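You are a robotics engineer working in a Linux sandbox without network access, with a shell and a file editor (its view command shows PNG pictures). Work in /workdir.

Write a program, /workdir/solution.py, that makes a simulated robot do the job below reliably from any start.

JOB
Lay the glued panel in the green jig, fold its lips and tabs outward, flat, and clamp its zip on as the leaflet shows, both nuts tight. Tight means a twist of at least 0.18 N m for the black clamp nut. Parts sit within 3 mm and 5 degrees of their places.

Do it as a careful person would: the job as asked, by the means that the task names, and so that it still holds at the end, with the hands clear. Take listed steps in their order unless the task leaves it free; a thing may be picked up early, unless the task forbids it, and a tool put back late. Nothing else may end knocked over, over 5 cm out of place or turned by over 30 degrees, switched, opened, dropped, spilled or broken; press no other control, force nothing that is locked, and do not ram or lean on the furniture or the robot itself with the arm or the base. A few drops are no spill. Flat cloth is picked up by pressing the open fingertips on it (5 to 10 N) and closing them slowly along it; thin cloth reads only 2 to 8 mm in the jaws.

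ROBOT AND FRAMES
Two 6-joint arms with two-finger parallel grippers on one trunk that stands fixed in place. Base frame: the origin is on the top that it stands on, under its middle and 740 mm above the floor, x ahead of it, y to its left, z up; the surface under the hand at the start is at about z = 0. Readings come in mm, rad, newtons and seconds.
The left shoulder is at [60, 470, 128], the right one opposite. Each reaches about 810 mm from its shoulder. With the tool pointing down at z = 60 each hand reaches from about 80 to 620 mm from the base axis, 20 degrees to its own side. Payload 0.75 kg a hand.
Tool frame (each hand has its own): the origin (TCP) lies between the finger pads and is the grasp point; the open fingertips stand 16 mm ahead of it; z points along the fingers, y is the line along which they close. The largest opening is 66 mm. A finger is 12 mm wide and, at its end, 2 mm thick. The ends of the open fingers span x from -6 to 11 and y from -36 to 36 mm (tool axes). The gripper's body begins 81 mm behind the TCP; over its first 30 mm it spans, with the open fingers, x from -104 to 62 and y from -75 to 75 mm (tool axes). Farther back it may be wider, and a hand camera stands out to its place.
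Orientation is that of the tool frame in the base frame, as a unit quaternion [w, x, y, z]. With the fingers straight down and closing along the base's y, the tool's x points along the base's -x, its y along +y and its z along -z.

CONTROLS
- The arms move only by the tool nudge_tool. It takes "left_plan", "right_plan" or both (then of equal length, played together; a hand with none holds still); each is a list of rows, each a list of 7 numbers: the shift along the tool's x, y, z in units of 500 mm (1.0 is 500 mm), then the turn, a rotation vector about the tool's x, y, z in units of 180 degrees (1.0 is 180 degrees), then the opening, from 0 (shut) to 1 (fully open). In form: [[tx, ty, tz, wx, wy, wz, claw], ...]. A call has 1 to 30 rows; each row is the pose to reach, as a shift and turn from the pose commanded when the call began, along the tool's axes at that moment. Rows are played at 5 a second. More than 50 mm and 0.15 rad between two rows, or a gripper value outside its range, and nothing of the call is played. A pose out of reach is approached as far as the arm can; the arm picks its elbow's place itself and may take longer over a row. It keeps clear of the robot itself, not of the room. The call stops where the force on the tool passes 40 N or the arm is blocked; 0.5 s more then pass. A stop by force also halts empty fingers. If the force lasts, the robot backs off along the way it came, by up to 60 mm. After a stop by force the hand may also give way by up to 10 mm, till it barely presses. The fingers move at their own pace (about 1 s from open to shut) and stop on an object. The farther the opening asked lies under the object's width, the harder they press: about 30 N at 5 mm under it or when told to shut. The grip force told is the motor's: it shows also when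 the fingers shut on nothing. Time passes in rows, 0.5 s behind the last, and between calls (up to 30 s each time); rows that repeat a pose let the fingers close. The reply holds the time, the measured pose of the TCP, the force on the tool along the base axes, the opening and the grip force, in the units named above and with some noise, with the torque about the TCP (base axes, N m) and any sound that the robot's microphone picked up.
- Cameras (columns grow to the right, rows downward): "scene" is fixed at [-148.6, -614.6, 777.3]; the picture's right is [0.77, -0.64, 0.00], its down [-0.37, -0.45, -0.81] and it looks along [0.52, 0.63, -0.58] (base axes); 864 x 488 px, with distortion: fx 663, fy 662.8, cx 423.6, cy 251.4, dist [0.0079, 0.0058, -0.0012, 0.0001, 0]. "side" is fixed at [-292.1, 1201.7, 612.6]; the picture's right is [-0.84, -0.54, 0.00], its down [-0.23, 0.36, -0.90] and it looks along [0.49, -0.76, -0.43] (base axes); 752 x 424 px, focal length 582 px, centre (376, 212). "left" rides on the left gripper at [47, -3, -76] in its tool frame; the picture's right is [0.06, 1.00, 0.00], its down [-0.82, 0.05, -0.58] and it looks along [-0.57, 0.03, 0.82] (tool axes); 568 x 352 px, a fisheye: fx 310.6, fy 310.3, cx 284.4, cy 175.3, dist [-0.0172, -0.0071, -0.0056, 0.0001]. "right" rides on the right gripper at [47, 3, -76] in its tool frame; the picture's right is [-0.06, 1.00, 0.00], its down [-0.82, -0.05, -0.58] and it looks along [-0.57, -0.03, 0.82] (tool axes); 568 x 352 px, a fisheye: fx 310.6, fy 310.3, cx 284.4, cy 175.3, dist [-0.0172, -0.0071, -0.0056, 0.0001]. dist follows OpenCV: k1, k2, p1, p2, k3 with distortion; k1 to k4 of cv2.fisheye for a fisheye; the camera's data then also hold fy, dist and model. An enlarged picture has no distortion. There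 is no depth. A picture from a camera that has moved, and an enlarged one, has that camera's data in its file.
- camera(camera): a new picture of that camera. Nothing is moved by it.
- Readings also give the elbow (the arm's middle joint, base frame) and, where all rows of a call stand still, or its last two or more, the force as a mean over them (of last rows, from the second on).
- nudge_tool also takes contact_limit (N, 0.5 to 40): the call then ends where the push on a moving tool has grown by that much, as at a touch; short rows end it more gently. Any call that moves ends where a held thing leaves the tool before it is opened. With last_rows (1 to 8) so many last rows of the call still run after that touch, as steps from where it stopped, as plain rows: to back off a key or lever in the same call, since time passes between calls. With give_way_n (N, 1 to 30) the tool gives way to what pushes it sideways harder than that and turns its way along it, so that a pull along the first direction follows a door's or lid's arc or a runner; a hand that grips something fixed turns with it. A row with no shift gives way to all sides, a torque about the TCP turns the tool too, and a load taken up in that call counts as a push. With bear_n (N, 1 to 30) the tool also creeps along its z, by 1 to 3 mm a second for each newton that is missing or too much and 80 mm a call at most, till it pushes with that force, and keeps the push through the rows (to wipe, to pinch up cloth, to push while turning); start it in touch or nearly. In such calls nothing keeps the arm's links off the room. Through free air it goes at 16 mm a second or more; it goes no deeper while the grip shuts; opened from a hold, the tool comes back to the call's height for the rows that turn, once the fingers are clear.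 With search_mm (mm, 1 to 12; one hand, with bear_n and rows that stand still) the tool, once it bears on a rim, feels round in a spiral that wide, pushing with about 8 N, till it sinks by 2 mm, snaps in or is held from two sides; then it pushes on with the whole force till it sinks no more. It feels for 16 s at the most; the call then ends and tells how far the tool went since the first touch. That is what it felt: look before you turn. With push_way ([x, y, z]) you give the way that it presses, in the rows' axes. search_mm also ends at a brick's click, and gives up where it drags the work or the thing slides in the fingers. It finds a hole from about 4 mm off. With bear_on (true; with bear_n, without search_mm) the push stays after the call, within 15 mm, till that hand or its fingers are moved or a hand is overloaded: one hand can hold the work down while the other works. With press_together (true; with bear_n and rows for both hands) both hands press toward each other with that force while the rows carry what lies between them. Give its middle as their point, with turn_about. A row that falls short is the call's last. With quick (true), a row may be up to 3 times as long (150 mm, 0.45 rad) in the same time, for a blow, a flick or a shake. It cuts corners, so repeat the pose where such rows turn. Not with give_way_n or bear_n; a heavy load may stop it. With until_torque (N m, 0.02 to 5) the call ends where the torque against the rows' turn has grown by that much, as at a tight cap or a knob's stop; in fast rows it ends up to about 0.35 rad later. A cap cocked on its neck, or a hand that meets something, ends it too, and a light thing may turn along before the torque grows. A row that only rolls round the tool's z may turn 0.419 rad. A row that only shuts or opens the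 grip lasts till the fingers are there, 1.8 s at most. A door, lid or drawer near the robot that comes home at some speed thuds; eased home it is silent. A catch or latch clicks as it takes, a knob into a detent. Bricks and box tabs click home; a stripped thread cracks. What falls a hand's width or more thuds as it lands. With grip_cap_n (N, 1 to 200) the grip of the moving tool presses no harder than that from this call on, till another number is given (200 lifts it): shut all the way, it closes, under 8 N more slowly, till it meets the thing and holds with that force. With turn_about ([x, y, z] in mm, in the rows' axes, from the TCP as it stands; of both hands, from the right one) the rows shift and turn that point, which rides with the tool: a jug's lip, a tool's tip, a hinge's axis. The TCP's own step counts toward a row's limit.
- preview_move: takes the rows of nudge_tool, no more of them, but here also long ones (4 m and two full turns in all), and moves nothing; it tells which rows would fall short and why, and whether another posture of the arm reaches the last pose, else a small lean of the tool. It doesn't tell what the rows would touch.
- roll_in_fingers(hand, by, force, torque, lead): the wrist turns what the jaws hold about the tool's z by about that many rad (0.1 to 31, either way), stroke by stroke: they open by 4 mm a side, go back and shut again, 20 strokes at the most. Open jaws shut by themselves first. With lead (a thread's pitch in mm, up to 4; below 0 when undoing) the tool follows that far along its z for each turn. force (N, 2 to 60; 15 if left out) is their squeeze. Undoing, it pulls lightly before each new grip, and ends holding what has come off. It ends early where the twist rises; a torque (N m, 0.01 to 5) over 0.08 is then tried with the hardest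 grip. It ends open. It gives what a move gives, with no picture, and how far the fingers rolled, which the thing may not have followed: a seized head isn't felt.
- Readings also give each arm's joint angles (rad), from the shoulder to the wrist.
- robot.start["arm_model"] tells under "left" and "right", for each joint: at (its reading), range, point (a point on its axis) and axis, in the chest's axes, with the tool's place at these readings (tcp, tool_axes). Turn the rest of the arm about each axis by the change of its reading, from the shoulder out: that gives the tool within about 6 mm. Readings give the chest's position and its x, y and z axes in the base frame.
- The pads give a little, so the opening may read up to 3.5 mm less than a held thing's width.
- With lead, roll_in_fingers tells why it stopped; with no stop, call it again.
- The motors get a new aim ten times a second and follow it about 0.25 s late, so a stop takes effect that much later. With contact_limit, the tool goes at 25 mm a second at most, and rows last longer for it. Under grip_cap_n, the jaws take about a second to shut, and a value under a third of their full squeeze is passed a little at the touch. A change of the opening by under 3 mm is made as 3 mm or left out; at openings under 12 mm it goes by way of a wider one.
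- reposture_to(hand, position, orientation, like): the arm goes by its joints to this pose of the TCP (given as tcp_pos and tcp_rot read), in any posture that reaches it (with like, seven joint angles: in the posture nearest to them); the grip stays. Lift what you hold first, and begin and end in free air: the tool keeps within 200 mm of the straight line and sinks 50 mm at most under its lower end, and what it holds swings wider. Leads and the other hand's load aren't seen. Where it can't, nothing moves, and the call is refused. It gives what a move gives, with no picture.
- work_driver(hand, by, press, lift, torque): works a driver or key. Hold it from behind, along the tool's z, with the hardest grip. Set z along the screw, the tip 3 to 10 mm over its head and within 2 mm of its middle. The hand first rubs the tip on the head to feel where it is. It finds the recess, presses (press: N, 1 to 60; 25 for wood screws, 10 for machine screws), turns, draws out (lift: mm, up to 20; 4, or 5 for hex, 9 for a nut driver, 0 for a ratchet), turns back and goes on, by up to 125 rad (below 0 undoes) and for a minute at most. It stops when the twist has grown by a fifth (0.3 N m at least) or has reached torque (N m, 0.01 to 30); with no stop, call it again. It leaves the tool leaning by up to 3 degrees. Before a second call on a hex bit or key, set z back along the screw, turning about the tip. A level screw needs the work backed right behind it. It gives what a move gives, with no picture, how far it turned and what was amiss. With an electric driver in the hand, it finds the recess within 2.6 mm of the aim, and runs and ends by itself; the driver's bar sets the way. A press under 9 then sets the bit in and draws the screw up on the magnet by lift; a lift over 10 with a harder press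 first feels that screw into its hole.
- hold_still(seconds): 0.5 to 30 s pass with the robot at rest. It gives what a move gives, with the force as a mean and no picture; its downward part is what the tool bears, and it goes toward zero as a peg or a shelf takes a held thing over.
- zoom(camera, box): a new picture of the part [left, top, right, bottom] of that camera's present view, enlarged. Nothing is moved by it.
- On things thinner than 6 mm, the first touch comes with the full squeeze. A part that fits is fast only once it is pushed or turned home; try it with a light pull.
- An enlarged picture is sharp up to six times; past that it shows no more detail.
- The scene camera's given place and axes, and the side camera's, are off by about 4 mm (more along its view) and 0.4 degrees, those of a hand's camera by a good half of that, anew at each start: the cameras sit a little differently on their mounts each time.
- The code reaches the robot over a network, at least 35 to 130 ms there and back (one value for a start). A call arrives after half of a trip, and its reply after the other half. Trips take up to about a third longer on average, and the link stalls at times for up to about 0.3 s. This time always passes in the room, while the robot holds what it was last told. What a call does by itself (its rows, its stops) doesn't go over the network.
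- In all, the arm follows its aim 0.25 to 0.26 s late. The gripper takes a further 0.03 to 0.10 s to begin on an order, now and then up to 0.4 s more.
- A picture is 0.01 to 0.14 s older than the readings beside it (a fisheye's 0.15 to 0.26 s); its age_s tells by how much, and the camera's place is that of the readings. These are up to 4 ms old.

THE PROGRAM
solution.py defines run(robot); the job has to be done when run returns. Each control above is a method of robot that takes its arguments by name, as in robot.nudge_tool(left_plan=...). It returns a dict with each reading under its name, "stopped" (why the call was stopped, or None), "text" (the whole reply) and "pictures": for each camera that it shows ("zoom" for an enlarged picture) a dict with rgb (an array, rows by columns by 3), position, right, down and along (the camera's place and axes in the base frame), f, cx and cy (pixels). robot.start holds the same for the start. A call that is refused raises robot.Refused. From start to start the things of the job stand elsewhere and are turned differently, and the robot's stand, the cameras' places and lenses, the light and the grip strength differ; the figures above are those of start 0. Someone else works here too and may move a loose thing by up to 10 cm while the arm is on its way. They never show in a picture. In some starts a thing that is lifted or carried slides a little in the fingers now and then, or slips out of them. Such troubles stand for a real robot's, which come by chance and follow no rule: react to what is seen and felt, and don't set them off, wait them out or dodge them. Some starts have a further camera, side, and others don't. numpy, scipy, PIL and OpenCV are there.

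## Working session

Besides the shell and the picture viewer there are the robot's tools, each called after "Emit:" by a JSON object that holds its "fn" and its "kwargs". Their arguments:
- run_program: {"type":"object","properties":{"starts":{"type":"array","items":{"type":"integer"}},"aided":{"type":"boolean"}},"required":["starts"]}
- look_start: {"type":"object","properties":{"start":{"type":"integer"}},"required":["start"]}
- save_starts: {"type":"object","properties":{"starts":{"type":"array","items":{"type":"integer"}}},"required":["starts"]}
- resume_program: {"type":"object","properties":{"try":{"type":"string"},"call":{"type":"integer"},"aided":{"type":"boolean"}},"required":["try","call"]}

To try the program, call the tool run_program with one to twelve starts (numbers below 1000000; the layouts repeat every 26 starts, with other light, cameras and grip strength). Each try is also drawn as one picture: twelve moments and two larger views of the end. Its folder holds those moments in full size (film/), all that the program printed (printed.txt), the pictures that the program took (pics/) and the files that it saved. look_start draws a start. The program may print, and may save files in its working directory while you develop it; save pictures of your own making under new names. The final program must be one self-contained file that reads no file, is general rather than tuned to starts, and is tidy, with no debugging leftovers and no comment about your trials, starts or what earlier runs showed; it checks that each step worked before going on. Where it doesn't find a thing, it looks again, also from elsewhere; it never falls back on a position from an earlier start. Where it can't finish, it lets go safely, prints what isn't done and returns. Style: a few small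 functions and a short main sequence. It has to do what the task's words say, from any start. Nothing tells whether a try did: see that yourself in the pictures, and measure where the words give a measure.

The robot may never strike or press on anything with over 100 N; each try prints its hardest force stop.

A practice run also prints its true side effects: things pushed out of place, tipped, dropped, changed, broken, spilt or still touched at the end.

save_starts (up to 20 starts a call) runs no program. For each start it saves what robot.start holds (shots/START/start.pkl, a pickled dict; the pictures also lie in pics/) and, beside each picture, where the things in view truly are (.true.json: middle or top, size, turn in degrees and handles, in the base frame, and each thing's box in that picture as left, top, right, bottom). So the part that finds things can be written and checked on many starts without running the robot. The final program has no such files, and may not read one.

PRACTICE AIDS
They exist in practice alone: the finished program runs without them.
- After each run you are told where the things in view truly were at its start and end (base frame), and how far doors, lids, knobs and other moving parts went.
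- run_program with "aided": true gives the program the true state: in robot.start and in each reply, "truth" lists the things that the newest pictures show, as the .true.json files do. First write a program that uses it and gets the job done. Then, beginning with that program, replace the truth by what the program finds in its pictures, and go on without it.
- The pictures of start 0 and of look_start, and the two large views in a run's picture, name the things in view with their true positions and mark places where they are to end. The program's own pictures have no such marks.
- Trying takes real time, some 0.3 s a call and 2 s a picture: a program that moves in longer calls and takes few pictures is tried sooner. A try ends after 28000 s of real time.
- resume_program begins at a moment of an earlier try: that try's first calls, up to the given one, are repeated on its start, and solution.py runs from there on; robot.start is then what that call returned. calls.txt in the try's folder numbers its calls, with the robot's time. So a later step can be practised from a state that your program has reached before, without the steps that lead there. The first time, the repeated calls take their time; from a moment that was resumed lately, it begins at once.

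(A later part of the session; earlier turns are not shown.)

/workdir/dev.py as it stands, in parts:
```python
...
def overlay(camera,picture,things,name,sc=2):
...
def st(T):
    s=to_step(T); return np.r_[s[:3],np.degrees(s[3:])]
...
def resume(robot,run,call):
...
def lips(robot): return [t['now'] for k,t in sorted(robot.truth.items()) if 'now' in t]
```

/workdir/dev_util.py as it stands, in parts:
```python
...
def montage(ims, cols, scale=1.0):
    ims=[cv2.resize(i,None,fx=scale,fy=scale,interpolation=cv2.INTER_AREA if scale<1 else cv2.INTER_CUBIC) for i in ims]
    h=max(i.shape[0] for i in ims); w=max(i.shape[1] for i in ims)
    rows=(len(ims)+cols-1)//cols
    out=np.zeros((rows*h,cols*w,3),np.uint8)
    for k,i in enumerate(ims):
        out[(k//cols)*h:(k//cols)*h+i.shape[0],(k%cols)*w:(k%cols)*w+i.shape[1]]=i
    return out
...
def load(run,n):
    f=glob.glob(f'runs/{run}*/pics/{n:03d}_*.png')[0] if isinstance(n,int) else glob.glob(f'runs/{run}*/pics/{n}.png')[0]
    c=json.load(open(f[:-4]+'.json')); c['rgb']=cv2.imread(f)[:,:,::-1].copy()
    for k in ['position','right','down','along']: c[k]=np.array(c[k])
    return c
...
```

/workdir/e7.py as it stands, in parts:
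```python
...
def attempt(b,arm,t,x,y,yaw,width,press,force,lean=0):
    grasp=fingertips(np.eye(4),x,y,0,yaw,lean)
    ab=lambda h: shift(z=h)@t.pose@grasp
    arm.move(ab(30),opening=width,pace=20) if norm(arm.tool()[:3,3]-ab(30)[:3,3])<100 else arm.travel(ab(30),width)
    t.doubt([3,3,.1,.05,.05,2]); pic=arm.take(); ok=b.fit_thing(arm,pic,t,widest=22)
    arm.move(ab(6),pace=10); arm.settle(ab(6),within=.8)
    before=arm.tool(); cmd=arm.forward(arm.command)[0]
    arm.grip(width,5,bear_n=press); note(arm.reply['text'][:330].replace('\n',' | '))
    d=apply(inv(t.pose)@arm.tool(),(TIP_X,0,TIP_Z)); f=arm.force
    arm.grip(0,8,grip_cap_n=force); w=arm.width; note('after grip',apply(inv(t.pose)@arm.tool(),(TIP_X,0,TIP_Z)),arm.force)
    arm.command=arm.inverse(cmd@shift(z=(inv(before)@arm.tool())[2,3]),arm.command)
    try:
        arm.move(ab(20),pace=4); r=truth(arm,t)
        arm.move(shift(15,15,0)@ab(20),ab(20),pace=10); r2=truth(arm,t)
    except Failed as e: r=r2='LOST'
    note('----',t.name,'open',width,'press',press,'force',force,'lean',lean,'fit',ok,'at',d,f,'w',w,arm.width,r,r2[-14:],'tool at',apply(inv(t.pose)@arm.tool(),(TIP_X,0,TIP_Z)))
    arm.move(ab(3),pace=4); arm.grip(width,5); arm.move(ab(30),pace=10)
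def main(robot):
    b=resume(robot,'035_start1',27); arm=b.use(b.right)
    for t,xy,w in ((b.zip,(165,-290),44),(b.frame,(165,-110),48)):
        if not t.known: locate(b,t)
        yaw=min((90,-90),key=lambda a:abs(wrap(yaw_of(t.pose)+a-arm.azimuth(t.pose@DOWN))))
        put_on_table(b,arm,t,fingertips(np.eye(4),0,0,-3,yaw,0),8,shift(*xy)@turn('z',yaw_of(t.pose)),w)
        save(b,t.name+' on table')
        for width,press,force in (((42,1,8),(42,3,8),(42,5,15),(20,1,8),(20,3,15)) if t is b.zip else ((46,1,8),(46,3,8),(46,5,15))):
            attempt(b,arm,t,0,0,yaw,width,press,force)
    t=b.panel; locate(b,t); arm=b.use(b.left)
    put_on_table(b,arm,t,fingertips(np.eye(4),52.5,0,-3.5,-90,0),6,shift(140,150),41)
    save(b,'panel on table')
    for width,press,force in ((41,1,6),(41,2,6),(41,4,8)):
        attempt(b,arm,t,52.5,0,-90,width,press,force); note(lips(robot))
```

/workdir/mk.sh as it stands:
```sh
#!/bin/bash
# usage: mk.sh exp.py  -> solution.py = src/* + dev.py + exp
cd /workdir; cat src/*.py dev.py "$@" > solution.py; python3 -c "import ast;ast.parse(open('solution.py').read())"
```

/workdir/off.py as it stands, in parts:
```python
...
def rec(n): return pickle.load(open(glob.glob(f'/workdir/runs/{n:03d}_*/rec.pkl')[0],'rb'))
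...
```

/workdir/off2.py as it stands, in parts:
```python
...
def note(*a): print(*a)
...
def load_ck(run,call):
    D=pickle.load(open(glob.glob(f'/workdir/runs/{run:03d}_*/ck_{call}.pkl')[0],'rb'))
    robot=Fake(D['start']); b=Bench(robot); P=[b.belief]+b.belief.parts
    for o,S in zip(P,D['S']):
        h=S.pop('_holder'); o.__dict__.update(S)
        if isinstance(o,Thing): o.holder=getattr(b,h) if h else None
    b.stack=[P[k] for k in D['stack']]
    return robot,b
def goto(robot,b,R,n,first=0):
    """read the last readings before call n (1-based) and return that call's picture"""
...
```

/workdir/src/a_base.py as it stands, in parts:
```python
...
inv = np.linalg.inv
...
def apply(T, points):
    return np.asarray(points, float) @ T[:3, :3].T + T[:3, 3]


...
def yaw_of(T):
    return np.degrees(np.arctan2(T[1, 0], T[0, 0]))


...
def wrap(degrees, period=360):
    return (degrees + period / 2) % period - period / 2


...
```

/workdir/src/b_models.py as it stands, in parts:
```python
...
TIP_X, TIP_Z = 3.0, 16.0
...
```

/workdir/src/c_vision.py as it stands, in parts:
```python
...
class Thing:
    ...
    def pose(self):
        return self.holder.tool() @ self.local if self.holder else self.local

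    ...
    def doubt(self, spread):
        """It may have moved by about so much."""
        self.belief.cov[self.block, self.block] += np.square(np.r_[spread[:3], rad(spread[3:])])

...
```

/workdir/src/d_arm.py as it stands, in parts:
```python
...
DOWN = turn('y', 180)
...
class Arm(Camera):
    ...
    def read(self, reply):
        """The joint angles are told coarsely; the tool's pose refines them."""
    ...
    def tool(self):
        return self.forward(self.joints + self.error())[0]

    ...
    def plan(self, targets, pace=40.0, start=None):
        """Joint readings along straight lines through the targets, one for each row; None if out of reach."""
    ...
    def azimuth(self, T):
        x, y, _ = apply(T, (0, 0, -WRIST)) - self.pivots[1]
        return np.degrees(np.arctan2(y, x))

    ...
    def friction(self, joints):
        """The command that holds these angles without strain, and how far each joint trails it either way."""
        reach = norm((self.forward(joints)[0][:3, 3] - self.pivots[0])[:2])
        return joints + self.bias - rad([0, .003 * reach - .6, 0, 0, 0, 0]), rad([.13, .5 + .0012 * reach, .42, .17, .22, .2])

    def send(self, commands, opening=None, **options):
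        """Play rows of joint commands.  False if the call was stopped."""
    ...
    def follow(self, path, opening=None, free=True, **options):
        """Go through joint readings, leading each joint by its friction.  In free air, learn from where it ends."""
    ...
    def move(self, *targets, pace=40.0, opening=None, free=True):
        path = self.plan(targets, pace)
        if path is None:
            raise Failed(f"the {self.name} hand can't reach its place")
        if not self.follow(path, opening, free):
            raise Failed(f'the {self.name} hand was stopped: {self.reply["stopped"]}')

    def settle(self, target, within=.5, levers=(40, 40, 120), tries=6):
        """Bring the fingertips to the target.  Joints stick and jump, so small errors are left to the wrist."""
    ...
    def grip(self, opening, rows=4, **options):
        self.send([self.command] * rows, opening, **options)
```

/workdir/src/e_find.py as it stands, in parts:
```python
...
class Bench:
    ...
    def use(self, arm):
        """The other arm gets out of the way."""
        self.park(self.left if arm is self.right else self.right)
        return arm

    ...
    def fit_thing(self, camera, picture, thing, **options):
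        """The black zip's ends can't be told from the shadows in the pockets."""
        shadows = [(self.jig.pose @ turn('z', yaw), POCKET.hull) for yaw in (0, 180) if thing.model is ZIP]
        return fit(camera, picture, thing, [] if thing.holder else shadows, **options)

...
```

```bash
cd /workdir && grep -v "recognise\|jig " runs/037_start1/log.txt | cut -c1-420
```

```text
[42] put zip TRUE [166.0, -288.0, 3.0] y34.0 t0 [0.0, 5.0]
[42] checkpoint zip on table
[46] t: 104.8 | left_tcp_pos: [291.0, 481.2, 207.0] | left_tcp_rot: [0.0, 0.029, 0.999, 0.045] | left_contact_force: [0.3, 0.8, 0.5] | left_mean force: [-0.15, -0.13, 0.01] | left_wrist_torque: [0.01, 0.02, -0.01] | left_gripper_width: 66.0 | left_grip_force: 0.1 | left_joint angles: [0.028, -0.422, 0.0, 2.061, -0.089, 1.504, -0.024] | left_elbow: [-8
[47] after grip [-0.05 -0.96  5.44] [-0.1  0.   1.9]
[49] ---- zip open 42 press 1 force 8 lean 0 fit True at [-0.29 -0.22  5.56] [-1.1 -2.6  2.9] w 0.0 0.0 TRUE [166.0, -288.0, 3.0] y34.0 t0 [0.0, 5.0]  t0 [0.0, 5.0] tool at [ 0.42  0.85 19.11]
[56] t: 125.1 | left_tcp_pos: [291.0, 481.3, 207.0] | left_tcp_rot: [0.0, 0.029, 0.999, 0.045] | left_contact_force: [-0.5, -0.2, -0.1] | left_mean force: [0.1, -0.01, 0.04] | left_wrist_torque: [-0.01, 0.02, -0.04] | left_gripper_width: 66.0 | left_grip_force: 0.2 | left_joint angles: [0.028, -0.422, 0.0, 2.061, -0.089, 1.504, -0.024] | left_elbow: [
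[57] after grip [ 0.69 -2.8   3.5 ] [1.9 1.9 3.7]
[59] ---- zip open 42 press 3 force 8 lean 0 fit True at [ 0.4  -2.15  4.26] [-0.4 -1.3  3.7] w 0.0 0.0 TRUE [166.0, -288.0, 3.0] y34.0 t0 [0.0, 5.0]  t0 [0.0, 5.0] tool at [ 0.14 -0.27 20.12]
[69] t: 149.3 | left_tcp_pos: [291.0, 481.3, 207.0] | left_tcp_rot: [0.0, 0.029, 0.999, 0.045] | left_contact_force: [0.5, -0.4, 0.5] | left_mean force: [-0.2, 0.12, 0.04] | left_wrist_torque: [0.01, 0.01, -0.03] | left_gripper_width: 66.0 | left_grip_force: 0.1 | left_joint angles: [0.028, -0.422, 0.0, 2.061, -0.089, 1.504, -0.024] | left_elbow: [-8.
[70] after grip [ 1.48 -1.89  1.58] [-0.2  0.   1.9]
[72] ---- zip open 42 press 5 force 15 lean 0 fit True at [ 2.03 -2.97  2.77] [1.3 0.9 5.2] w 5.1 5.1 TRUE [162.0, -285.0, 19.0] y34.0 t0 [16.0, 22.0] 0 [17.0, 23.0] tool at [-0.04  1.45 18.88]
[79] t: 168.5 | left_tcp_pos: [291.0, 481.3, 207.0] | left_tcp_rot: [0.0, 0.029, 0.999, 0.045] | left_contact_force: [-0.1, 0.5, 0.7] | left_mean force: [-0.03, 0.05, -0.1] | left_wrist_torque: [-0.02, -0.01, 0.0] | left_gripper_width: 66.0 | left_grip_force: 0.1 | left_joint angles: [0.028, -0.422, 0.0, 2.061, -0.089, 1.504, -0.024] | left_elbow: [-8
[80] after grip [ 0.5  -2.21  5.34] [0.6 1.2 2.7]
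[82] ---- zip open 20 press 1 force 8 lean 0 fit True at [-0.32 -0.72  5.9 ] [-0.7 -1.7  0.4] w 0.0 0.0 TRUE [163.0, -286.0, 3.0] y34.0 t0 [0.0, 5.0]  t0 [0.0, 5.0] tool at [-0.16 -0.16 19.82]
[93] t: 192.8 | left_tcp_pos: [291.0, 481.3, 207.0] | left_tcp_rot: [0.0, 0.029, 0.999, 0.045] | left_contact_force: [0.3, 0.0, 0.4] | left_mean force: [0.26, -0.12, -0.11] | left_wrist_torque: [-0.01, -0.01, 0.01] | left_gripper_width: 66.0 | left_grip_force: 0.0 | left_joint angles: [0.028, -0.422, 0.0, 2.061, -0.089, 1.504, -0.024] | left_elbow: [-
[94] after grip [ 1.26 -2.61  4.45] [ 0.1 -0.5  3.5]
[96] ---- zip open 20 press 3 force 15 lean 0 fit True at [ 1.08 -2.13  4.84] [-0.2 -1.6  4.9] w 0.0 0.0 TRUE [167.0, -291.0, 3.0] y33.0 t0 [0.0, 5.0]  t0 [0.0, 5.0] tool at [ 0.24  0.39 19.49]
[113] put frame TRUE [166.0, -107.0, 11.0] y34.0 t8 [0.0, 22.0]
[113] checkpoint frame on table
[118] t: 247.4 | left_tcp_pos: [291.0, 481.3, 207.0] | left_tcp_rot: [0.0, 0.029, 0.999, 0.045] | left_contact_force: [0.1, 0.4, 0.4] | left_mean force: [0.11, 0.2, 0.08] | left_wrist_torque: [0.0, 0.01, 0.01] | left_gripper_width: 66.0 | left_grip_force: 0.0 | left_joint angles: [0.028, -0.422, 0.0, 2.061, -0.089, 1.504, -0.024] | left_elbow: [-8.9, 4
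[119] after grip [-0.56  1.08  4.87] [0.6 0.2 0.8]
[121] ---- frame open 46 press 1 force 8 lean 0 fit False at [-0.77  1.18  4.98] [1.2 5.3 2.1] w 33.3 33.3 TRUE [165.0, -108.0, 23.0] y34.0 t8 [13.0, 34.0] 8 [15.0, 36.0] tool at [ 0.49 -1.14 19.54]
[130] t: 268.8 | left_tcp_pos: [291.0, 481.3, 207.0] | left_tcp_rot: [0.0, 0.029, 0.999, 0.045] | left_contact_force: [0.1, 0.3, 0.5] | left_mean force: [0.26, 0.11, 0.06] | left_wrist_torque: [0.02, 0.03, -0.03] | left_gripper_width: 66.0 | left_grip_force: 0.1 | left_joint angles: [0.028, -0.422, 0.0, 2.061, -0.089, 1.504, -0.024] | left_elbow: [-8.9
[131] after grip [-2.71  3.18  5.62] [1.2 1.  6.6]
[133] ---- frame open 46 press 3 force 8 lean 0 fit False at [-2.46  3.2   5.94] [0.6 0.2 4.7] w 33.3 33.3 TRUE [163.0, -108.0, 20.0] y34.0 t8 [9.0, 30.0] 8 [11.0, 31.0] tool at [-0.7   0.55 15.56]
[142] t: 290.1 | left_tcp_pos: [291.0, 481.3, 207.0] | left_tcp_rot: [0.0, 0.029, 0.999, 0.045] | left_contact_force: [1.1, 0.4, -0.1] | left_mean force: [0.02, -0.05, 0.25] | left_wrist_torque: [-0.03, -0.01, 0.04] | left_gripper_width: 66.0 | left_grip_force: 0.0 | left_joint angles: [0.028, -0.422, 0.0, 2.061, -0.089, 1.504, -0.024] | left_elbow: [-
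[143] after grip [-2.45  2.91 -0.19] [-2.3 -4.8  2.2]
[145] ---- frame open 46 press 5 force 15 lean 0 fit True at [-2.89  3.62  1.07] [1.1 1.9 4.2] w 32.3 32.3 TRUE [160.0, -111.0, 25.0] y34.0 t7 [15.0, 35.0] 8 [16.0, 36.0] tool at [-0.59 -0.39 14.86]
[167] put panel TRUE [142.0, 155.0, 1.0] y-90.0 t0 [0.0, 1.0]
[167] checkpoint panel on table
[171] t: 346.3 | left_tcp_pos: [198.8, 146.7, 24.5] | left_tcp_rot: [0.018, 0.742, 0.669, 0.036] | left_contact_force: [-2.3, 2.7, 3.9] | left_mean force: [-2.09, 2.5, 2.12] | left_wrist_torque: [0.22, 0.08, 0.09] | left_gripper_width: 40.1 | left_grip_force: 0.1 | left_joint angles: [1.211, 0.192, 0.0, 2.053, -0.103, 0.892, -0.4] | left_elbow: [100.8,
[172] after grip [53.97 -1.17  7.02] [-1.4  1.5  1.4]
[174] ---- panel open 41 press 1 force 6 lean 0 fit True at [52.05 -0.5   7.21] [-2.3  2.7  3.9] w 0.0 0.0 TRUE [152.0, 155.0, 1.0] y-90.0 t0 [0.0, 1.0]  t0 [0.0, 1.0] tool at [52.8   0.22 17.67]
[177] [68.0, 68.0, 68.0, 28.7]
[183] t: 368.8 | left_tcp_pos: [185.1, 144.8, 24.0] | left_tcp_rot: [0.022, 0.738, 0.674, 0.032] | left_contact_force: [-0.5, -0.8, 3.2] | left_mean force: [-0.43, -0.5, 0.82] | left_wrist_torque: [0.26, 0.06, 0.03] | left_gripper_width: 41.1 | left_grip_force: 0.0 | left_joint angles: [1.246, 0.18, 0.0, 2.073, -0.099, 0.876, -0.353] | left_elbow: [95.
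[184] after grip [53.07 -1.61  6.09] [-0.4 -1.5  2.4]
[186] ---- panel open 41 press 2 force 6 lean 0 fit True at [53.   -2.13  6.55] [-0.5 -0.8  3.2] w 0.0 0.0 TRUE [127.0, 154.0, 1.0] y-89.0 t0 [0.0, 1.0]  t0 [0.0, 1.0] tool at [52.69 -0.45 16.99]
[189] [68.0, 68.0, 68.0, 13.2]
[193] t: 388.4 | left_tcp_pos: [173.6, 142.4, 22.5] | left_tcp_rot: [0.027, 0.737, 0.674, 0.028] | left_contact_force: [0.4, -1.9, 4.7] | left_mean force: [0.4, -2.77, 2.23] | left_wrist_torque: [0.22, 0.05, 0.05] | left_gripper_width: 40.8 | left_grip_force: 0.1 | left_joint angles: [1.279, 0.175, 0.0, 2.089, -0.099, 0.859, -0.316] | left_elbow: [92.0
[194] after grip [54.84 -3.51  3.33] [-1.5  1.3  2. ]
[196] ---- panel open 41 press 4 force 8 lean 0 fit True at [53.94 -4.47  5.  ] [ 0.4 -1.9  4.7] w 0.0 0.0 TRUE [117.0, 153.0, 1.0] y-89.0 t0 [0.0, 1.0]  t0 [0.0, 1.0] tool at [52.87 -0.84 16.08]
[199] [68.0, 68.0, 68.0, 9.2]
```

```bash
cd /workdir && python3 - <<'EOF'
s=open('e7.py').read()
a=s.index("    arm.move(ab(6),pace=10); arm.settle"); c=s.index("    try:\n        arm.move(ab(20)")
s=s[:a]+'''    arm.move(ab(8),pace=10); arm.settle(ab(8),within=.8)
    tip=lambda: apply(inv(t.pose)@arm.tool(),(TIP_X,0,TIP_Z))
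    if press>0:
        ok2=arm.follow(arm.plan([ab(-8)],1.5),free=False,contact_limit=press); note('touch',ok2,arm.reply['stopped'],tip(),arm.force)
    else:
        for h in np.arange(3,-8,-1.2):
            path=arm.plan([ab(h)],2); arm.follow(path,free=False); f0=arm.force[2]; arm.send([arm.friction(path[-1])[0]]); note('step',round(h,1),tip(),f0,arm.force)
            if arm.force[2]>-press: break
    d=tip(); f=arm.force
    arm.grip(0,8,grip_cap_n=force); w=arm.width; note('after grip',tip(),arm.force)
'''+s[c:]
s=s[:s.index('def main')]+'''def main(robot):
    b=resume(robot,'037_start1',167); arm=b.use(b.left); t=b.panel
    for width,press,force in ((41,8,6),(41,-3,6),(41,-6,6),(41,6,8)):
        attempt(b,arm,t,52.5,0,-90,width,press,force); note(lips(robot))
    arm=b.use(b.right); t=b.zip; t.doubt([5,5,.1,.05,.05,3])
    yaw=min((90,-90),key=lambda a:abs(wrap(yaw_of(t.pose)+a-arm.azimuth(t.pose@DOWN))))
    for width,press,force in ((42,8,8),(42,-4,8),(42,-7,12),(20,8,10),(20,-4,10)):
        attempt(b,arm,t,0,0,yaw,width,press,force)
'''
open('e7.py','w').write(s)
EOF
./mk.sh e7.py
```

```text
(no output)
```

Emit:
{"fn": "resume_program", "kwargs": {"try": "037_start1", "call": 167, "aided": true}}

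```text
start 1: the program crashed; ended at 475 s after 77 calls; force stops 2, the hardest at 50 N; side effects: zp zip is still touched; picture: runs/038_start1/film.png
truly, at the start (base frame, mm): glued purse panel middle [335.0, 416.0, 15.0], turned -88.0 degrees; black zip middle [317.0, -147.0, 17.0], turned 34.0 degrees; white stiffener frame middle [354.0, -202.0, 15.0], turned 34.0 degrees; red press pad middle [439.0, 149.0, 17.0], turned -91.0 degrees; press bar middle [503.0, 148.0, 18.0], turned -91.0 degrees; black clamp nut middle [133.0, 341.0, 8.0], turned 90.0 degrees; black clamp nut middle [582.0, 373.0, 8.0], turned -56.0 degrees; letter e type middle [388.0, -467.0, 20.0], turned -90.0 degrees; letter r type middle [388.0, -511.0, 20.0], turned 90.0 degrees; letter t type middle [442.0, -489.0, 20.0], turned -90.0 degrees; letter m type middle [442.0, -533.0, 20.0], turned -90.0 degrees; slotted plate middle [370.0, -365.0, 17.0], turned 0.0 degrees; type board middle [415.0, -555.0, 5.0], turned -90.0 degrees; plate rest middle [370.0, -365.0, 7.0], turned -90.0 degrees; leaflet middle [609.0, -555.0, 133.0], turned -90.0 degrees; lower window lip middle [359.0, 416.0, 19.0], turned to 68.0 degrees (shut 0.0, open 110.0)
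truly, at the end (base frame, mm): glued purse panel middle [126.0, 158.0, 1.0], turned -90.0 degrees; black zip middle [137.0, -244.0, 4.0], turned 34.0 degrees; white stiffener frame middle [268.0, -161.0, 14.0], turned 34.0 degrees; red press pad middle [439.0, 149.0, 17.0], turned -91.0 degrees; press bar middle [503.0, 148.0, 18.0], turned -91.0 degrees; black clamp nut middle [133.0, 341.0, 8.0], turned 90.0 degrees; black clamp nut middle [582.0, 373.0, 8.0], turned -56.0 degrees; zip rest middle [335.0, -174.0, 7.0], turned -56.0 degrees; panel rest middle [335.0, 416.0, 7.0], turned -88.0 degrees; slotted plate middle [370.0, -365.0, 17.0], turned 0.0 degrees; plate rest middle [370.0, -365.0, 7.0], turned -90.0 degrees; second end tab middle [157.0, 72.0, 4.0], turned to 68.0 degrees (shut 0.0, open 110.0); letter e type middle [388.0, -467.0, 20.0], turned -90.0 degrees; first end tab middle [156.0, 244.0, 4.0], turned to 68.0 degrees (shut 0.0, open 110.0); letter r type middle [388.0, -511.0, 20.0], turned 90.0 degrees; letter t type middle [442.0, -489.0, 20.0], turned -90.0 degrees
truly, parts that move: lower window lip turns from 0 (shut) to 110 (open) degrees: 68 at the start, 68 to 68 on the way, 68 at the end; upper window lip turns from 0 (shut) to 110 (open) degrees: 68 at the start, 3.9 to 68 on the way, 3.9 at the end; second end tab turns from 0 (shut) to 110 (open) degrees: 68 at the start, 68 to 68 on the way, 68 at the end; first end tab turns from 0 (shut) to 110 (open) degrees: 68 at the start, 68 to 68 on the way, 68 at the end
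Traceback (most recent call last):
  File "solution.py", line 1154, in run
    try: main(robot)
         ~~~~^^^^^^^
  File "solution.py", line 1214, in main
    attempt(b,arm,t,0,0,yaw,width,press,force)
    ~~~~~~~^^^^^^^^^^^^^^^^^^^^^^^^^^^^^^^^^^^
  File "solution.py", line 1206, in attempt
    arm.move(ab(3),pace=4); arm.grip(width,5); arm.move(ab(30),pace=10)
    ~~~~~~~~^^^^^^^^^^^^^^
  File "solution.py", line 699, in move
    raise Failed(f'the {self.name} hand was stopped: {self.reply["stopped"]}')
<run_path>.Failed: the right hand was stopped: stopped in row 3 (right hand): the force on the tool passed its limit at 46 N (the readings are from after the stop); the commanded pose is now the measured one
```

```bash
cd /workdir && grep -v "recognise\|jig " runs/038_start1/log.txt | cut -c1-330
```

```text
[174] touch False stopped in row 3 (left hand): the force on the tool changed by as much as was asked; the commanded pose now lies on the row's line, as far along as the tool got [52.23 -0.27  6.73] [ 1.8 -3.  -0.9]
[175] after grip [51.73 -0.55  6.59] [ 1.4 -4.4  0.4]
[177] ---- panel open 41 press 8 force 6 lean 0 fit True at [52.23 -0.27  6.73] [ 1.8 -3.  -0.9] w 0.0 0.0 TRUE [152.0, 155.0, 1.0] y-90.0 t0 [0.0, 1.0]  t0 [0.0, 1.0] tool at [52.61 -0.97 20.63]
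[180] [68.0, 68.0, 68.0, 5.3]
[191] step 3.0 [50.79 -1.34  8.08] 26.9 [-10.4   8.3  12.6]
[192] after grip [56.07  0.09  4.24] [ 0.2 -0.7  2.4]
[194] ---- panel open 41 press -3 force 6 lean 0 fit True at [50.79 -1.34  8.08] [-10.4   8.3  12.6] w 0.0 0.0 TRUE [144.0, 155.0, 1.0] y-89.0 t0 [0.0, 1.0]  t0 [0.0, 1.0] tool at [54.1   1.2  17.61]
[197] [68.0, 68.0, 68.0, 4.1]
[203] step 3.0 [52.01  0.88  2.77] 3.8 [ 1.2 -1.5 -0.7]
[205] step 1.8 [52.72 -0.92  2.17] 2.5 [ 1.7 -4.7 -0.9]
[207] step 0.6 [52.98  0.15  0.18] 4.7 [ 0.5 -2.4 -1.8]
[209] step -0.6 [52.56 -0.25  0.14] 7.3 [-0.6  2.5 -2.3]
[211] step -1.8 [52.74 -0.31  0.13] 9.6 [ 0.1 -1.3  5.9]
[213] step -3.0 [52.9  -0.22  0.12] 20.1 [-0.7  3.2  7. ]
[214] after grip [51.2  -0.79  0.17] [-1.7  3.7  2. ]
[216] ---- panel open 41 press -6 force 6 lean 0 fit True at [52.9  -0.22  0.12] [-0.7  3.2  7. ] w 33.3 33.3 TRUE [128.0, 154.0, 22.0] y-89.0 t0 [20.0, 23.0] 0 [19.0, 22.0] tool at [51.94  0.16 19.48]
[219] [68.0, 68.0, 68.0, 4.0]
[224] touch False stopped in row 8 (left hand): the force on the tool changed by as much as was asked; the commanded pose now lies on the row's line, as far along as the tool got [52.17  0.68 -0.11] [ 0.9 -3.6 -0.7]
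[225] after grip [50.87  1.91 -0.14] [ 0.9 -5.4  1.9]
[227] ---- panel open 41 press 6 force 8 lean 0 fit True at [52.17  0.68 -0.11] [ 0.9 -3.6 -0.7] w 33.0 33.0 TRUE [127.0, 157.0, 21.0] y-89.0 t0 [19.0, 22.0] 1 [18.0, 23.0] tool at [50.54  2.11 19.56]
[230] [68.0, 68.0, 68.0, 3.9]
[241] touch False stopped in row 8 (right hand): the force on the tool changed by as much as was asked; the commanded pose now lies on the row's line, as far along as the tool got [-3.21  1.67  0.13] [-2.7 -4.7  0. ]
[242] after grip [-3.8   2.61  0.51] [-2.7 -4.3  0.3]
[243] ---- zip open 42 press 8 force 8 lean 0 fit True at [-3.21  1.67  0.13] [-2.7 -4.7  0. ] w 29.6 29.6 LOST LOST tool at [21.73  0.07  0.71]
```

```bash
cd /workdir && cat off.py off2.py mv.py; grep -n "recognise panel\|jig " runs/037_start1/log.txt | tail -8 | cut -c1-200; ls runs/038_start1/pics | head
```

```text
# offline helper: load src
import glob,pickle,os
for f in sorted(glob.glob('/workdir/src/*.py')): exec(compile(open(f).read(),f,'exec'))
np.set_printoptions(precision=2, suppress=True, linewidth=190)
def st(T):
    s=to_step(T); return np.r_[s[:3],np.degrees(s[3:])]
def rec(n): return pickle.load(open(glob.glob(f'/workdir/runs/{n:03d}_*/rec.pkl')[0],'rb'))
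class Fake:
    def __init__(s,start): s.start=start
from dev_util import montage
def overlay(camera,picture,things,sc=2):
    im=cv2.resize(np.clip(picture.rgb[:,:,::-1],0,255).astype(np.uint8),None,fx=sc,fy=sc,interpolation=cv2.INTER_CUBIC)
    for t in things:
        T=inv(camera.eye(picture))@t.pose
        for o in t.model.outlines:
            P=apply(T,o.seen_from(inv(T)[:3,3]))
            for u,v in (picture.project(P[P[:,2]>5])+.5)*sc-.5:
                if abs(u)<5000 and abs(v)<5000: cv2.circle(im,(int(u*16),int(v*16)),16,(255,0,255),-1,cv2.LINE_AA,4)
    return im
def tpose(t): return shift(t['centre'][0],t['centre'][1],t['foot_top_z'][0])@turn('z',t['yaw']+90)
def replay(robot,cam,reply):
    robot.camera=lambda camera: reply

    return cam.take()
def rectify(cam,pic,T,hx,hy,sc=4,z=0):
    xs,ys=np.meshgrid(np.arange(-hx,hx,1/sc),np.arange(-hy,hy,1/sc),indexing='ij')
    px=pic.project(apply(inv(cam.eye(pic))@T,np.stack([xs,ys,np.full_like(xs,z)],-1)))
    return np.clip(pic.sample(pic.rgb,px),0,255).astype(np.uint8)[:,:,::-1].copy()
# offline helper with dev functions + checkpoint loader
from off import *
import off
class R0:
    n=0; last={}
def note(*a): print(*a)
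off.note=note; off.show=lambda *a: None; off.truth=lambda *a:''
def load_ck(run,call):
    D=pickle.load(open(glob.glob(f'/workdir/runs/{run:03d}_*/ck_{call}.pkl')[0],'rb'))
    robot=Fake(D['start']); b=Bench(robot); P=[b.belief]+b.belief.parts
    for o,S in zip(P,D['S']):
        h=S.pop('_holder'); o.__dict__.update(S)
        if isinstance(o,Thing): o.holder=getattr(b,h) if h else None
    b.stack=[P[k] for k in D['stack']]
    return robot,b
def goto(robot,b,R,n,first=0):
    """read the last readings before call n (1-based) and return that call's picture"""
    calls=R['calls']
    for k,kw,r in calls[:n-first-1][::-1]:
        if 'left_tcp_rot' in r:
            b.left.read(r); b.right.read(r); break
    k,kw,r=calls[n-first-1]; cam=getattr(b,kw['camera'])
    return cam,replay(robot,cam,r)
import sys
from dev_util import *
run=glob.glob(f'runs/{sys.argv[1]}*')[0]; cols=int(sys.argv[2]); h=int(sys.argv[3])
ims=[]
for n in sys.argv[4:]:
    for f in sorted(glob.glob(f'{run}/{n}.jpg')):
        i=cv2.imread(f); i=cv2.resize(i,None,fx=h/i.shape[0],fy=h/i.shape[0],interpolation=cv2.INTER_AREA if h<i.shape[0] else cv2.INTER_CUBIC)
        cv2.putText(i,f.split('/')[-1][:-4],(4,14),0,.5,(0,0,255),1); ims.append(i)
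cv2.imwrite('v/m.png',montage(ims,cols))
21:[103] jig 1.2 154/203 e76/107 s-0.19
34:[150] recognise panel scene 0.2 167/176 e63/70 s-0.02 True [338.02 412.57  14.1    0.19   0.02   1.79]
35:[150] recognise panel scene 0.2 81/176 e37/70 s-0.02 False [ 289.97  412.4    14.02   -0.     -0.01 -180.  ]
36:[150] recognise panel scene 3.8 168/176 e64/70 s0.01 True [338.62 414.58  12.06   0.32  -0.1    1.83]
37:[152] jig 10.5 80/90 e28/40 s-0.05
38:[152] recognise panel left 0.2 76/76 e41/41 s0.00 True [336.06 412.28  14.31   0.12  -0.45   1.92]
210_left.json
210_left.png
223_left.json
223_left.png
241_left.json
241_left.png
264_left.json
264_left.png
278_right.json
278_right.png
```

```bash
cd /workdir && cat > m1.py <<'EOF'
from off2 import *
robot,b=load_ck(37,167); R=rec(38); ims=[]
ns=[i+168 for i,(k,kw,r) in enumerate(R['calls']) if k=='camera']; print(ns)
for n in ns[:3]:
    cam,pic=goto(robot,b,R,n,167); t=b.panel; t.doubt([3,3,.1,.05,.05,2])
    ok=b.fit_thing(cam,pic,t,widest=22); print(n,ok,cam.report,st(t.local))
    tr=[x for x in R['calls'][n-169][2]['truth'] if 'panel' in x['name'] and 'rest' not in x['name']]; print(tr[0]['centre'],tr[0]['yaw'])
    ims.append(overlay(cam,pic,[t],1.5))
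cv2.imwrite('v/m.png',montage(ims,2))
EOF
python3 m1.py
```

```text
[170, 182, 199, 221, 233]
170 True 1.6 64/66 e16/16 s0.13 [140.86 150.32   0.04   0.     0.     0.17]
[141.0, 155.0, 1.0] -90.0
182 True 1.3 64/65 e15/15 s0.11 [143.37 151.49   0.06   0.01   0.01   0.18]
[144.0, 155.0, 1.0] -89.0
199 True 29.9 61/62 e11/11 s0.06 [127.09 151.04   0.09   0.01   0.01   0.41]
[127.0, 155.0, 1.0] -90.0
```

```bash
cd /workdir && cat >> m1.py <<'EOF'
print(st(b.jig.local))
EOF
python3 m1.py | tail -1
```

```text
[335.86 112.02  -0.02  -0.01   0.    -0.02]
```

View /workdir/v/m.png

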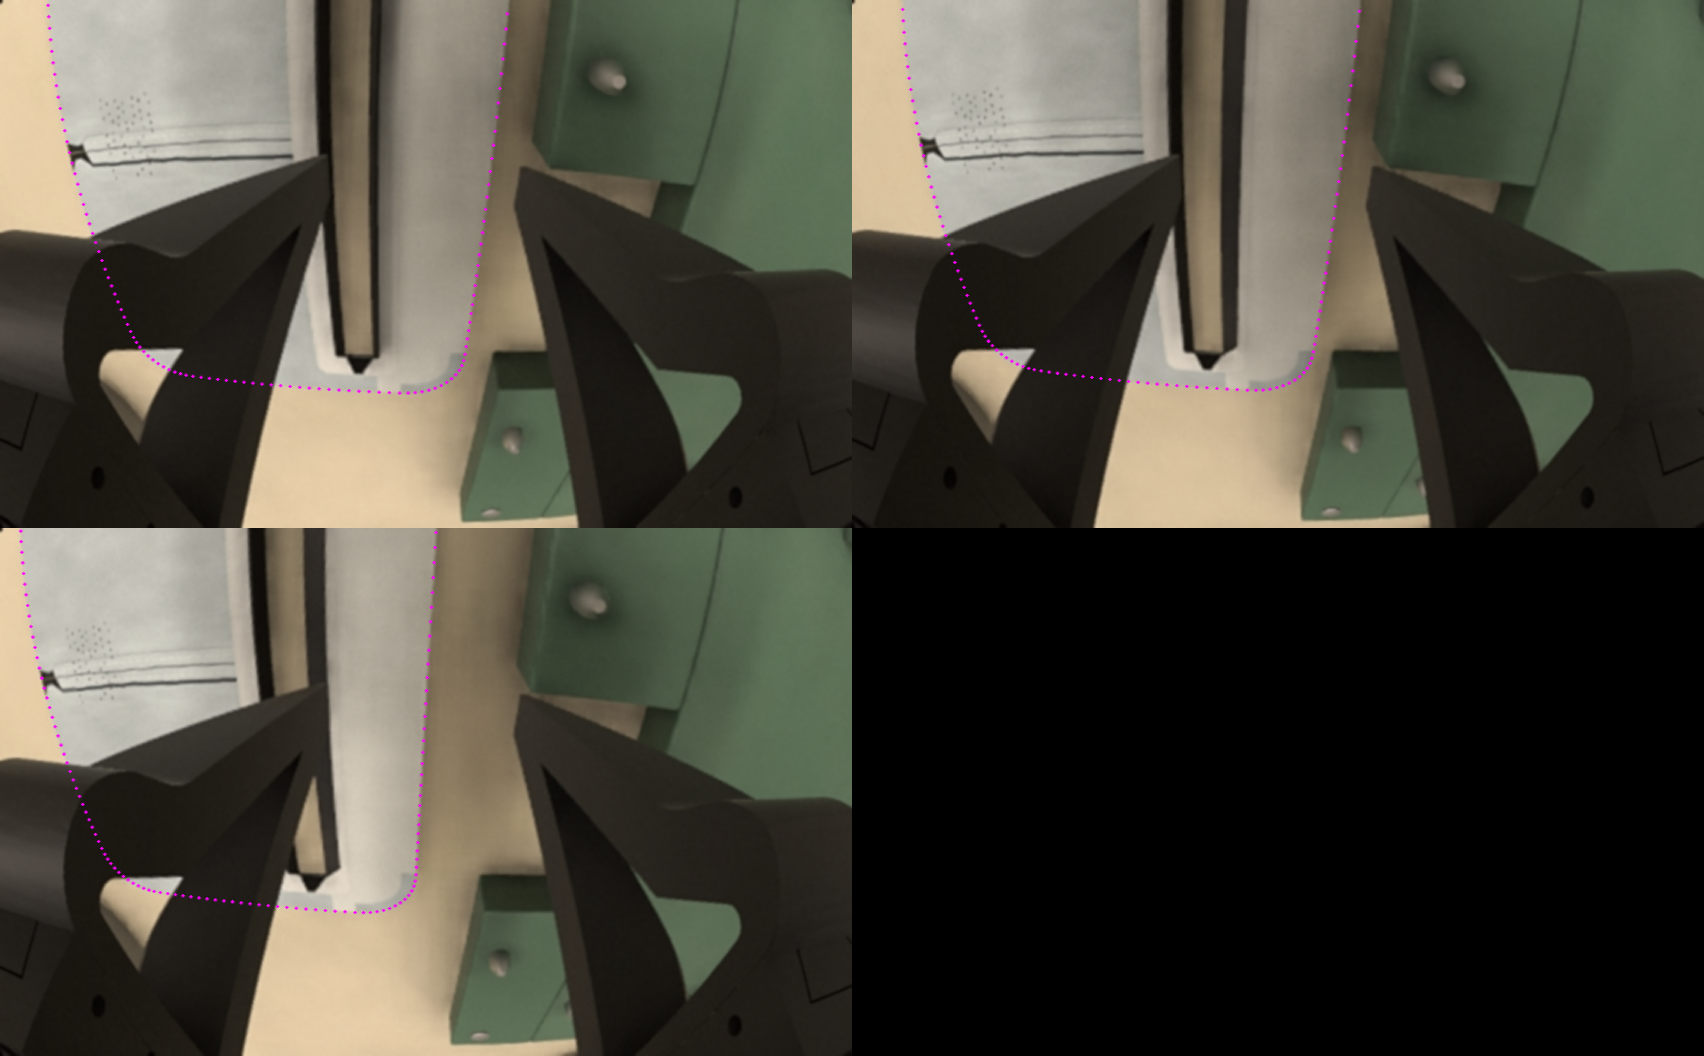

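```bash
cd /workdir && python3 - <<'EOF'
import pickle,numpy as np
np.set_printoptions(precision=2,suppress=True,linewidth=200)
R=pickle.load(open('/workdir/runs/038_start1/rec.pkl','rb'))
for i,(k,kw,r) in list(enumerate(R['calls']))[-14:]:
    tr={t['name']:t['centre'] for t in r.get('truth',[])}
    print(i+168,k,len(kw.get('right_plan',[])),r.get('right_tcp_pos'),r.get('right_contact_force'),r.get('right_gripper_width'),r.get('right_joint angles'),tr.get('black zip'),tr.get('white stiffener frame'),(r.get('stopped') or '')[:90])
print(np.array(R['calls'][-2][1]['right_plan'])*[500,500,500,180,180,180,66])
EOF
```

```text
231 nudge_tool 0 [354.1, -491.6, 287.4] [0.1, 0.4, 0.0] 66.0 [-0.117, -0.216, 0.0, 1.609, 0.065, 1.721, -0.133] [163.0, -285.0, 3.0] [268.0, -161.0, 14.0] 
232 nudge_tool 18 [232.7, -264.4, 124.9] [-0.4, -0.9, -0.3] 41.5 [0.815, -0.356, 0.0, 2.3, 0.091, 1.011, 0.194] [163.0, -285.0, 3.0] [268.0, -161.0, 14.0] 
233 camera 0 None None None None [163.0, -285.0, 3.0] [268.0, -161.0, 14.0] 
234 nudge_tool 17 [174.4, -303.0, 45.9] [0.5, -1.0, -0.2] 41.5 [0.946, -0.339, 0.0, 2.574, 0.031, 0.857, 0.195] [163.0, -285.0, 3.0] [268.0, -161.0, 14.0] 
235 nudge_tool 4 [159.1, -294.1, 28.4] [1.9, 5.4, 1.6] 41.5 [1.051, -0.267, 0.0, 2.59, 0.01, 0.796, 0.433] [163.0, -285.0, 3.0] [268.0, -161.0, 14.0] 
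236 nudge_tool 4 [158.4, -289.2, 20.1] [0.0, -1.9, -4.3] 41.5 [1.058, -0.211, 0.0, 2.576, 0.023, 0.775, 0.464] [163.0, -285.0, 3.0] [268.0, -161.0, 14.0] 
237 nudge_tool 4 [158.3, -286.4, 21.6] [-3.2, -4.2, -3.2] 41.5 [1.058, -0.204, 0.0, 2.564, 0.031, 0.787, 0.457] [163.0, -285.0, 3.0] [268.0, -161.0, 14.0] 
238 nudge_tool 4 [160.9, -282.9, 23.9] [0.6, 1.3, -0.7] 41.5 [1.049, -0.206, 0.0, 2.553, 0.042, 0.787, 0.438] [163.0, -285.0, 3.0] [268.0, -161.0, 14.0] 
239 nudge_tool 4 [161.5, -282.9, 24.3] [-1.2, -1.4, -2.3] 41.5 [1.052, -0.206, 0.0, 2.55, 0.031, 0.791, 0.445] [163.0, -285.0, 3.0] [268.0, -161.0, 14.0] 
240 nudge_tool 4 [162.1, -282.1, 24.4] [0.7, -1.1, 2.0] 41.5 [1.045, -0.204, 0.0, 2.55, 0.042, 0.787, 0.44] [163.0, -285.0, 3.0] [268.0, -161.0, 14.0] 
241 nudge_tool 11 [163.2, -286.6, 16.6] [-2.7, -4.7, 0.0] 41.5 [1.038, -0.188, 0.0, 2.569, 0.031, 0.754, 0.436] [163.0, -285.0, 3.0] [268.0, -161.0, 14.0] stopped in row 8 (right hand): the force on the tool changed by as much as was asked; the 
242 nudge_tool 8 [162.6, -287.5, 16.9] [-2.7, -4.3, 0.3] 29.6 [1.045, -0.187, 0.0, 2.567, 0.021, 0.764, 0.45] [166.0, -289.0, 3.0] [268.0, -161.0, 14.0] 
243 nudge_tool 9 [150.3, -266.2, 17.4] [0.6, 1.7, 3.0] 29.6 [1.141, -0.182, 0.0, 2.562, 0.023, 0.703, 0.55] [152.0, -268.0, 3.0] [268.0, -161.0, 14.0] stopped in row 3 (right hand): the force on the tool passed its limit at 50 N (the reading
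244 nudge_tool 10 [136.2, -243.8, 18.4] [-0.1, 3.3, 3.7] 29.2 [1.232, -0.18, 0.0, 2.562, 0.028, 0.623, 0.639] [137.0, -244.0, 4.0] [268.0, -161.0, 14.0] stopped in row 3 (right hand): the force on the tool passed its limit at 46 N (the reading
[[15.55 31.24 21.95 -0.51  0.07  0.03  0.  ]
 [31.1  62.48 43.91 -1.02  0.15  0.06  0.  ]
 [30.68 64.52 40.25 -1.33  0.31  0.35  0.  ]
 [29.86 66.11 36.59 -1.52  0.36  0.36  0.  ]
 [29.05 67.7  32.94 -1.71  0.41  0.36  0.  ]
 [28.23 69.28 29.28 -1.89  0.46  0.37  0.  ]
 [28.23 69.28 29.28 -1.89  0.46  0.37  0.  ]
 [28.23 69.28 29.28 -1.89  0.46  0.37  0.  ]
 [31.45 66.22 33.55 -1.14  1.08  0.34  0.  ]]
```

View /workdir/runs/038_start1/film.png

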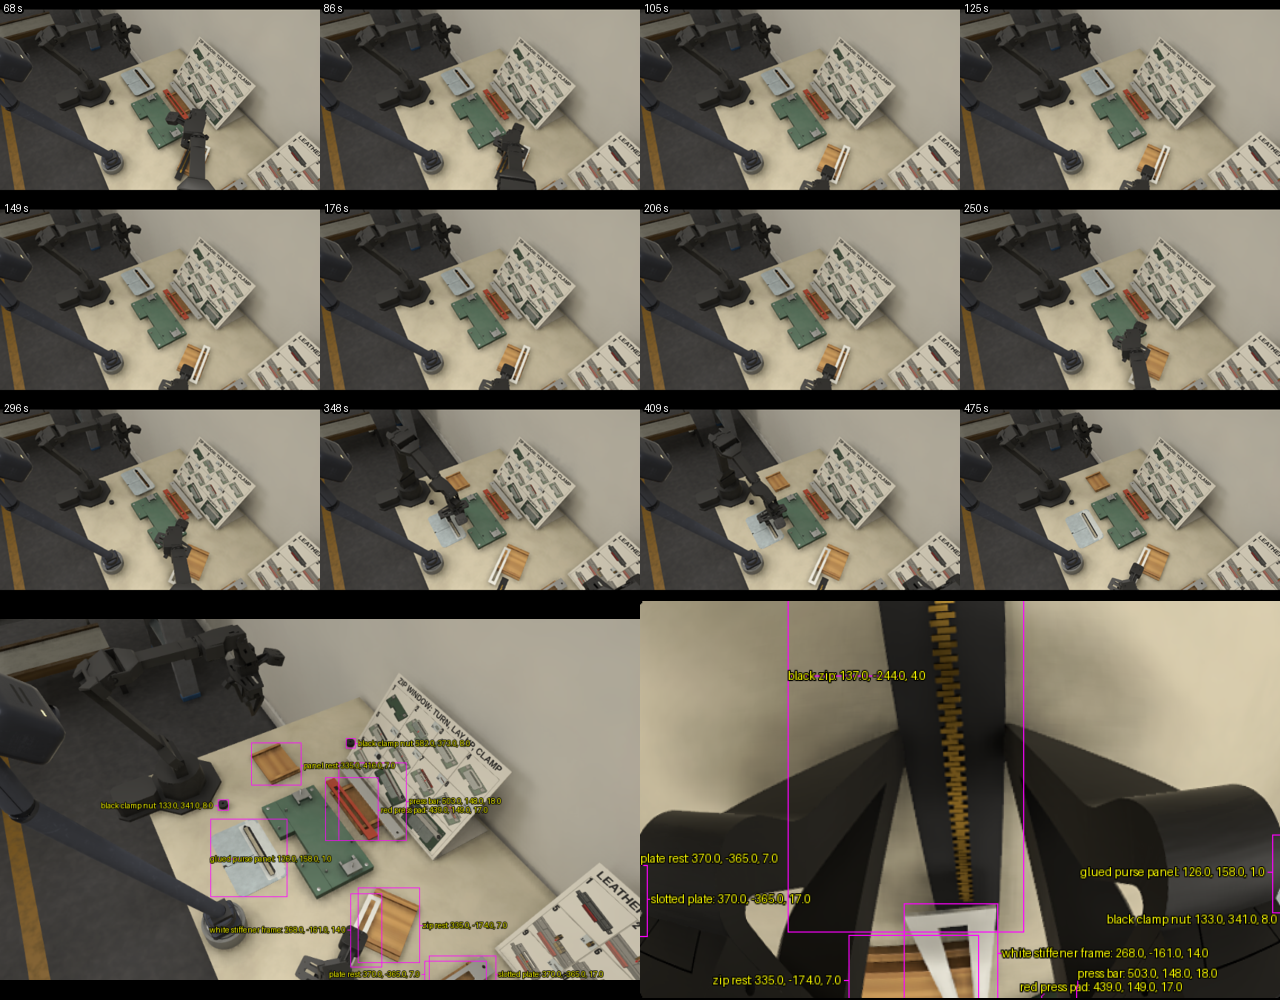

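```bash
cd /workdir
python3 - <<'EOF'
import json,pickle,numpy as np
for s in range(13):
    T={}
    for c in ('scene','side','left','right'):
        try: d=json.load(open(f'/workdir/shots/{s}/pics/000_{c}.true.json'))
        except Exception as e: continue
        d=d if isinstance(d,list) else d.get('things',d)
        for t in d:
            T[(t['name'],tuple(t['centre']))]=t
    out=[]
    for (n,c),t in T.items():
        if n in('press bar','red press pad','black zip','black clamp nut','glued purse panel') or (n=='leaflet' and c[1]>-200):
            out.append((n.split()[-1],int(c[0]),int(c[1]),int(t['yaw'])) if n!='black clamp nut' else ('nut',int(c[0]),int(c[1])))
    print(s,sorted(out))
D=pickle.load(open('/workdir/runs/031_start0/ck_66.pkl','rb'))
for S in D['S']:
    if 'bias' in S: print(np.degrees(S['bias']).round(2))
EOF
```

```text
0 [('bar', 502, 168, -92), ('nut', 187, 311), ('nut', 575, 447), ('pad', 438, 169, -92), ('panel', 341, 488, -89), ('zip', 383, -82, -19)]
1 [('bar', 503, 148, -91), ('nut', 133, 341), ('nut', 582, 373), ('pad', 439, 149, -91), ('panel', 335, 416, -88), ('zip', 317, -147, 34)]
2 [('bar', 502, 115, -90), ('leaflet', 633, 70, -90), ('nut', 471, 389), ('nut', 482, 475), ('pad', 438, 115, -90), ('panel', 298, 412, -76), ('zip', 300, -128, -7)]
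3 [('bar', 492, 97, -91), ('nut', 426, 416), ('nut', 444, 296), ('pad', 428, 98, -91), ('panel', 320, 402, -91), ('zip', 223, -78, -23)]
4 [('bar', 502, 115, -90), ('nut', 439, 270), ('nut', 502, 337), ('pad', 438, 115, -90), ('panel', 232, 416, -99), ('zip', 355, -118, -20)]
5 [('bar', 502, 115, -90), ('nut', 460, 392), ('nut', 464, 472), ('pad', 438, 115, -90), ('panel', 342, 429, -94), ('zip', 313, -144, 21)]
6 [('bar', 502, 115, -90), ('nut', 444, 322), ('nut', 447, 408), ('pad', 438, 115, -90), ('panel', 276, 423, -104), ('zip', 324, -134, 25)]
7 [('bar', 502, 115, -90), ('leaflet', 637, 84, -91), ('nut', 415, 315), ('nut', 433, 463), ('pad', 438, 115, -90), ('panel', 244, 433, -91), ('zip', 224, -87, -9)]
8 [('bar', 502, 215, -90), ('nut', 248, 236), ('nut', 479, 526), ('pad', 438, 215, -90), ('panel', 287, 515, -101), ('zip', 397, -34, -19)]
9 [('bar', 494, 103, -92), ('nut', 102, 273), ('nut', 470, 441), ('pad', 430, 105, -92), ('panel', 311, 412, -90), ('zip', 287, -105, -15)]
10 [('bar', 440, 145, -90), ('nut', 177, 357), ('nut', 497, 444), ('pad', 376, 145, -90), ('panel', 299, 475, -82), ('zip', 196, -60, -9)]
11 [('bar', 495, 117, -86), ('nut', 383, 353), ('nut', 433, 264), ('pad', 432, 113, -86), ('panel', 269, 401, -95), ('zip', 369, -98, -1)]
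12 [('bar', 495, 114, -89), ('nut', 432, 309), ('nut', 522, 421), ('pad', 431, 112, -89), ('panel', 262, 402, -81), ('zip', 270, -143, -25)]
[ 0.06 -0.13  0.21  0.44 -0.26 -0.21]
[-0.19 -0.16 -0.12  0.85 -0.1  -0.2 ]
```

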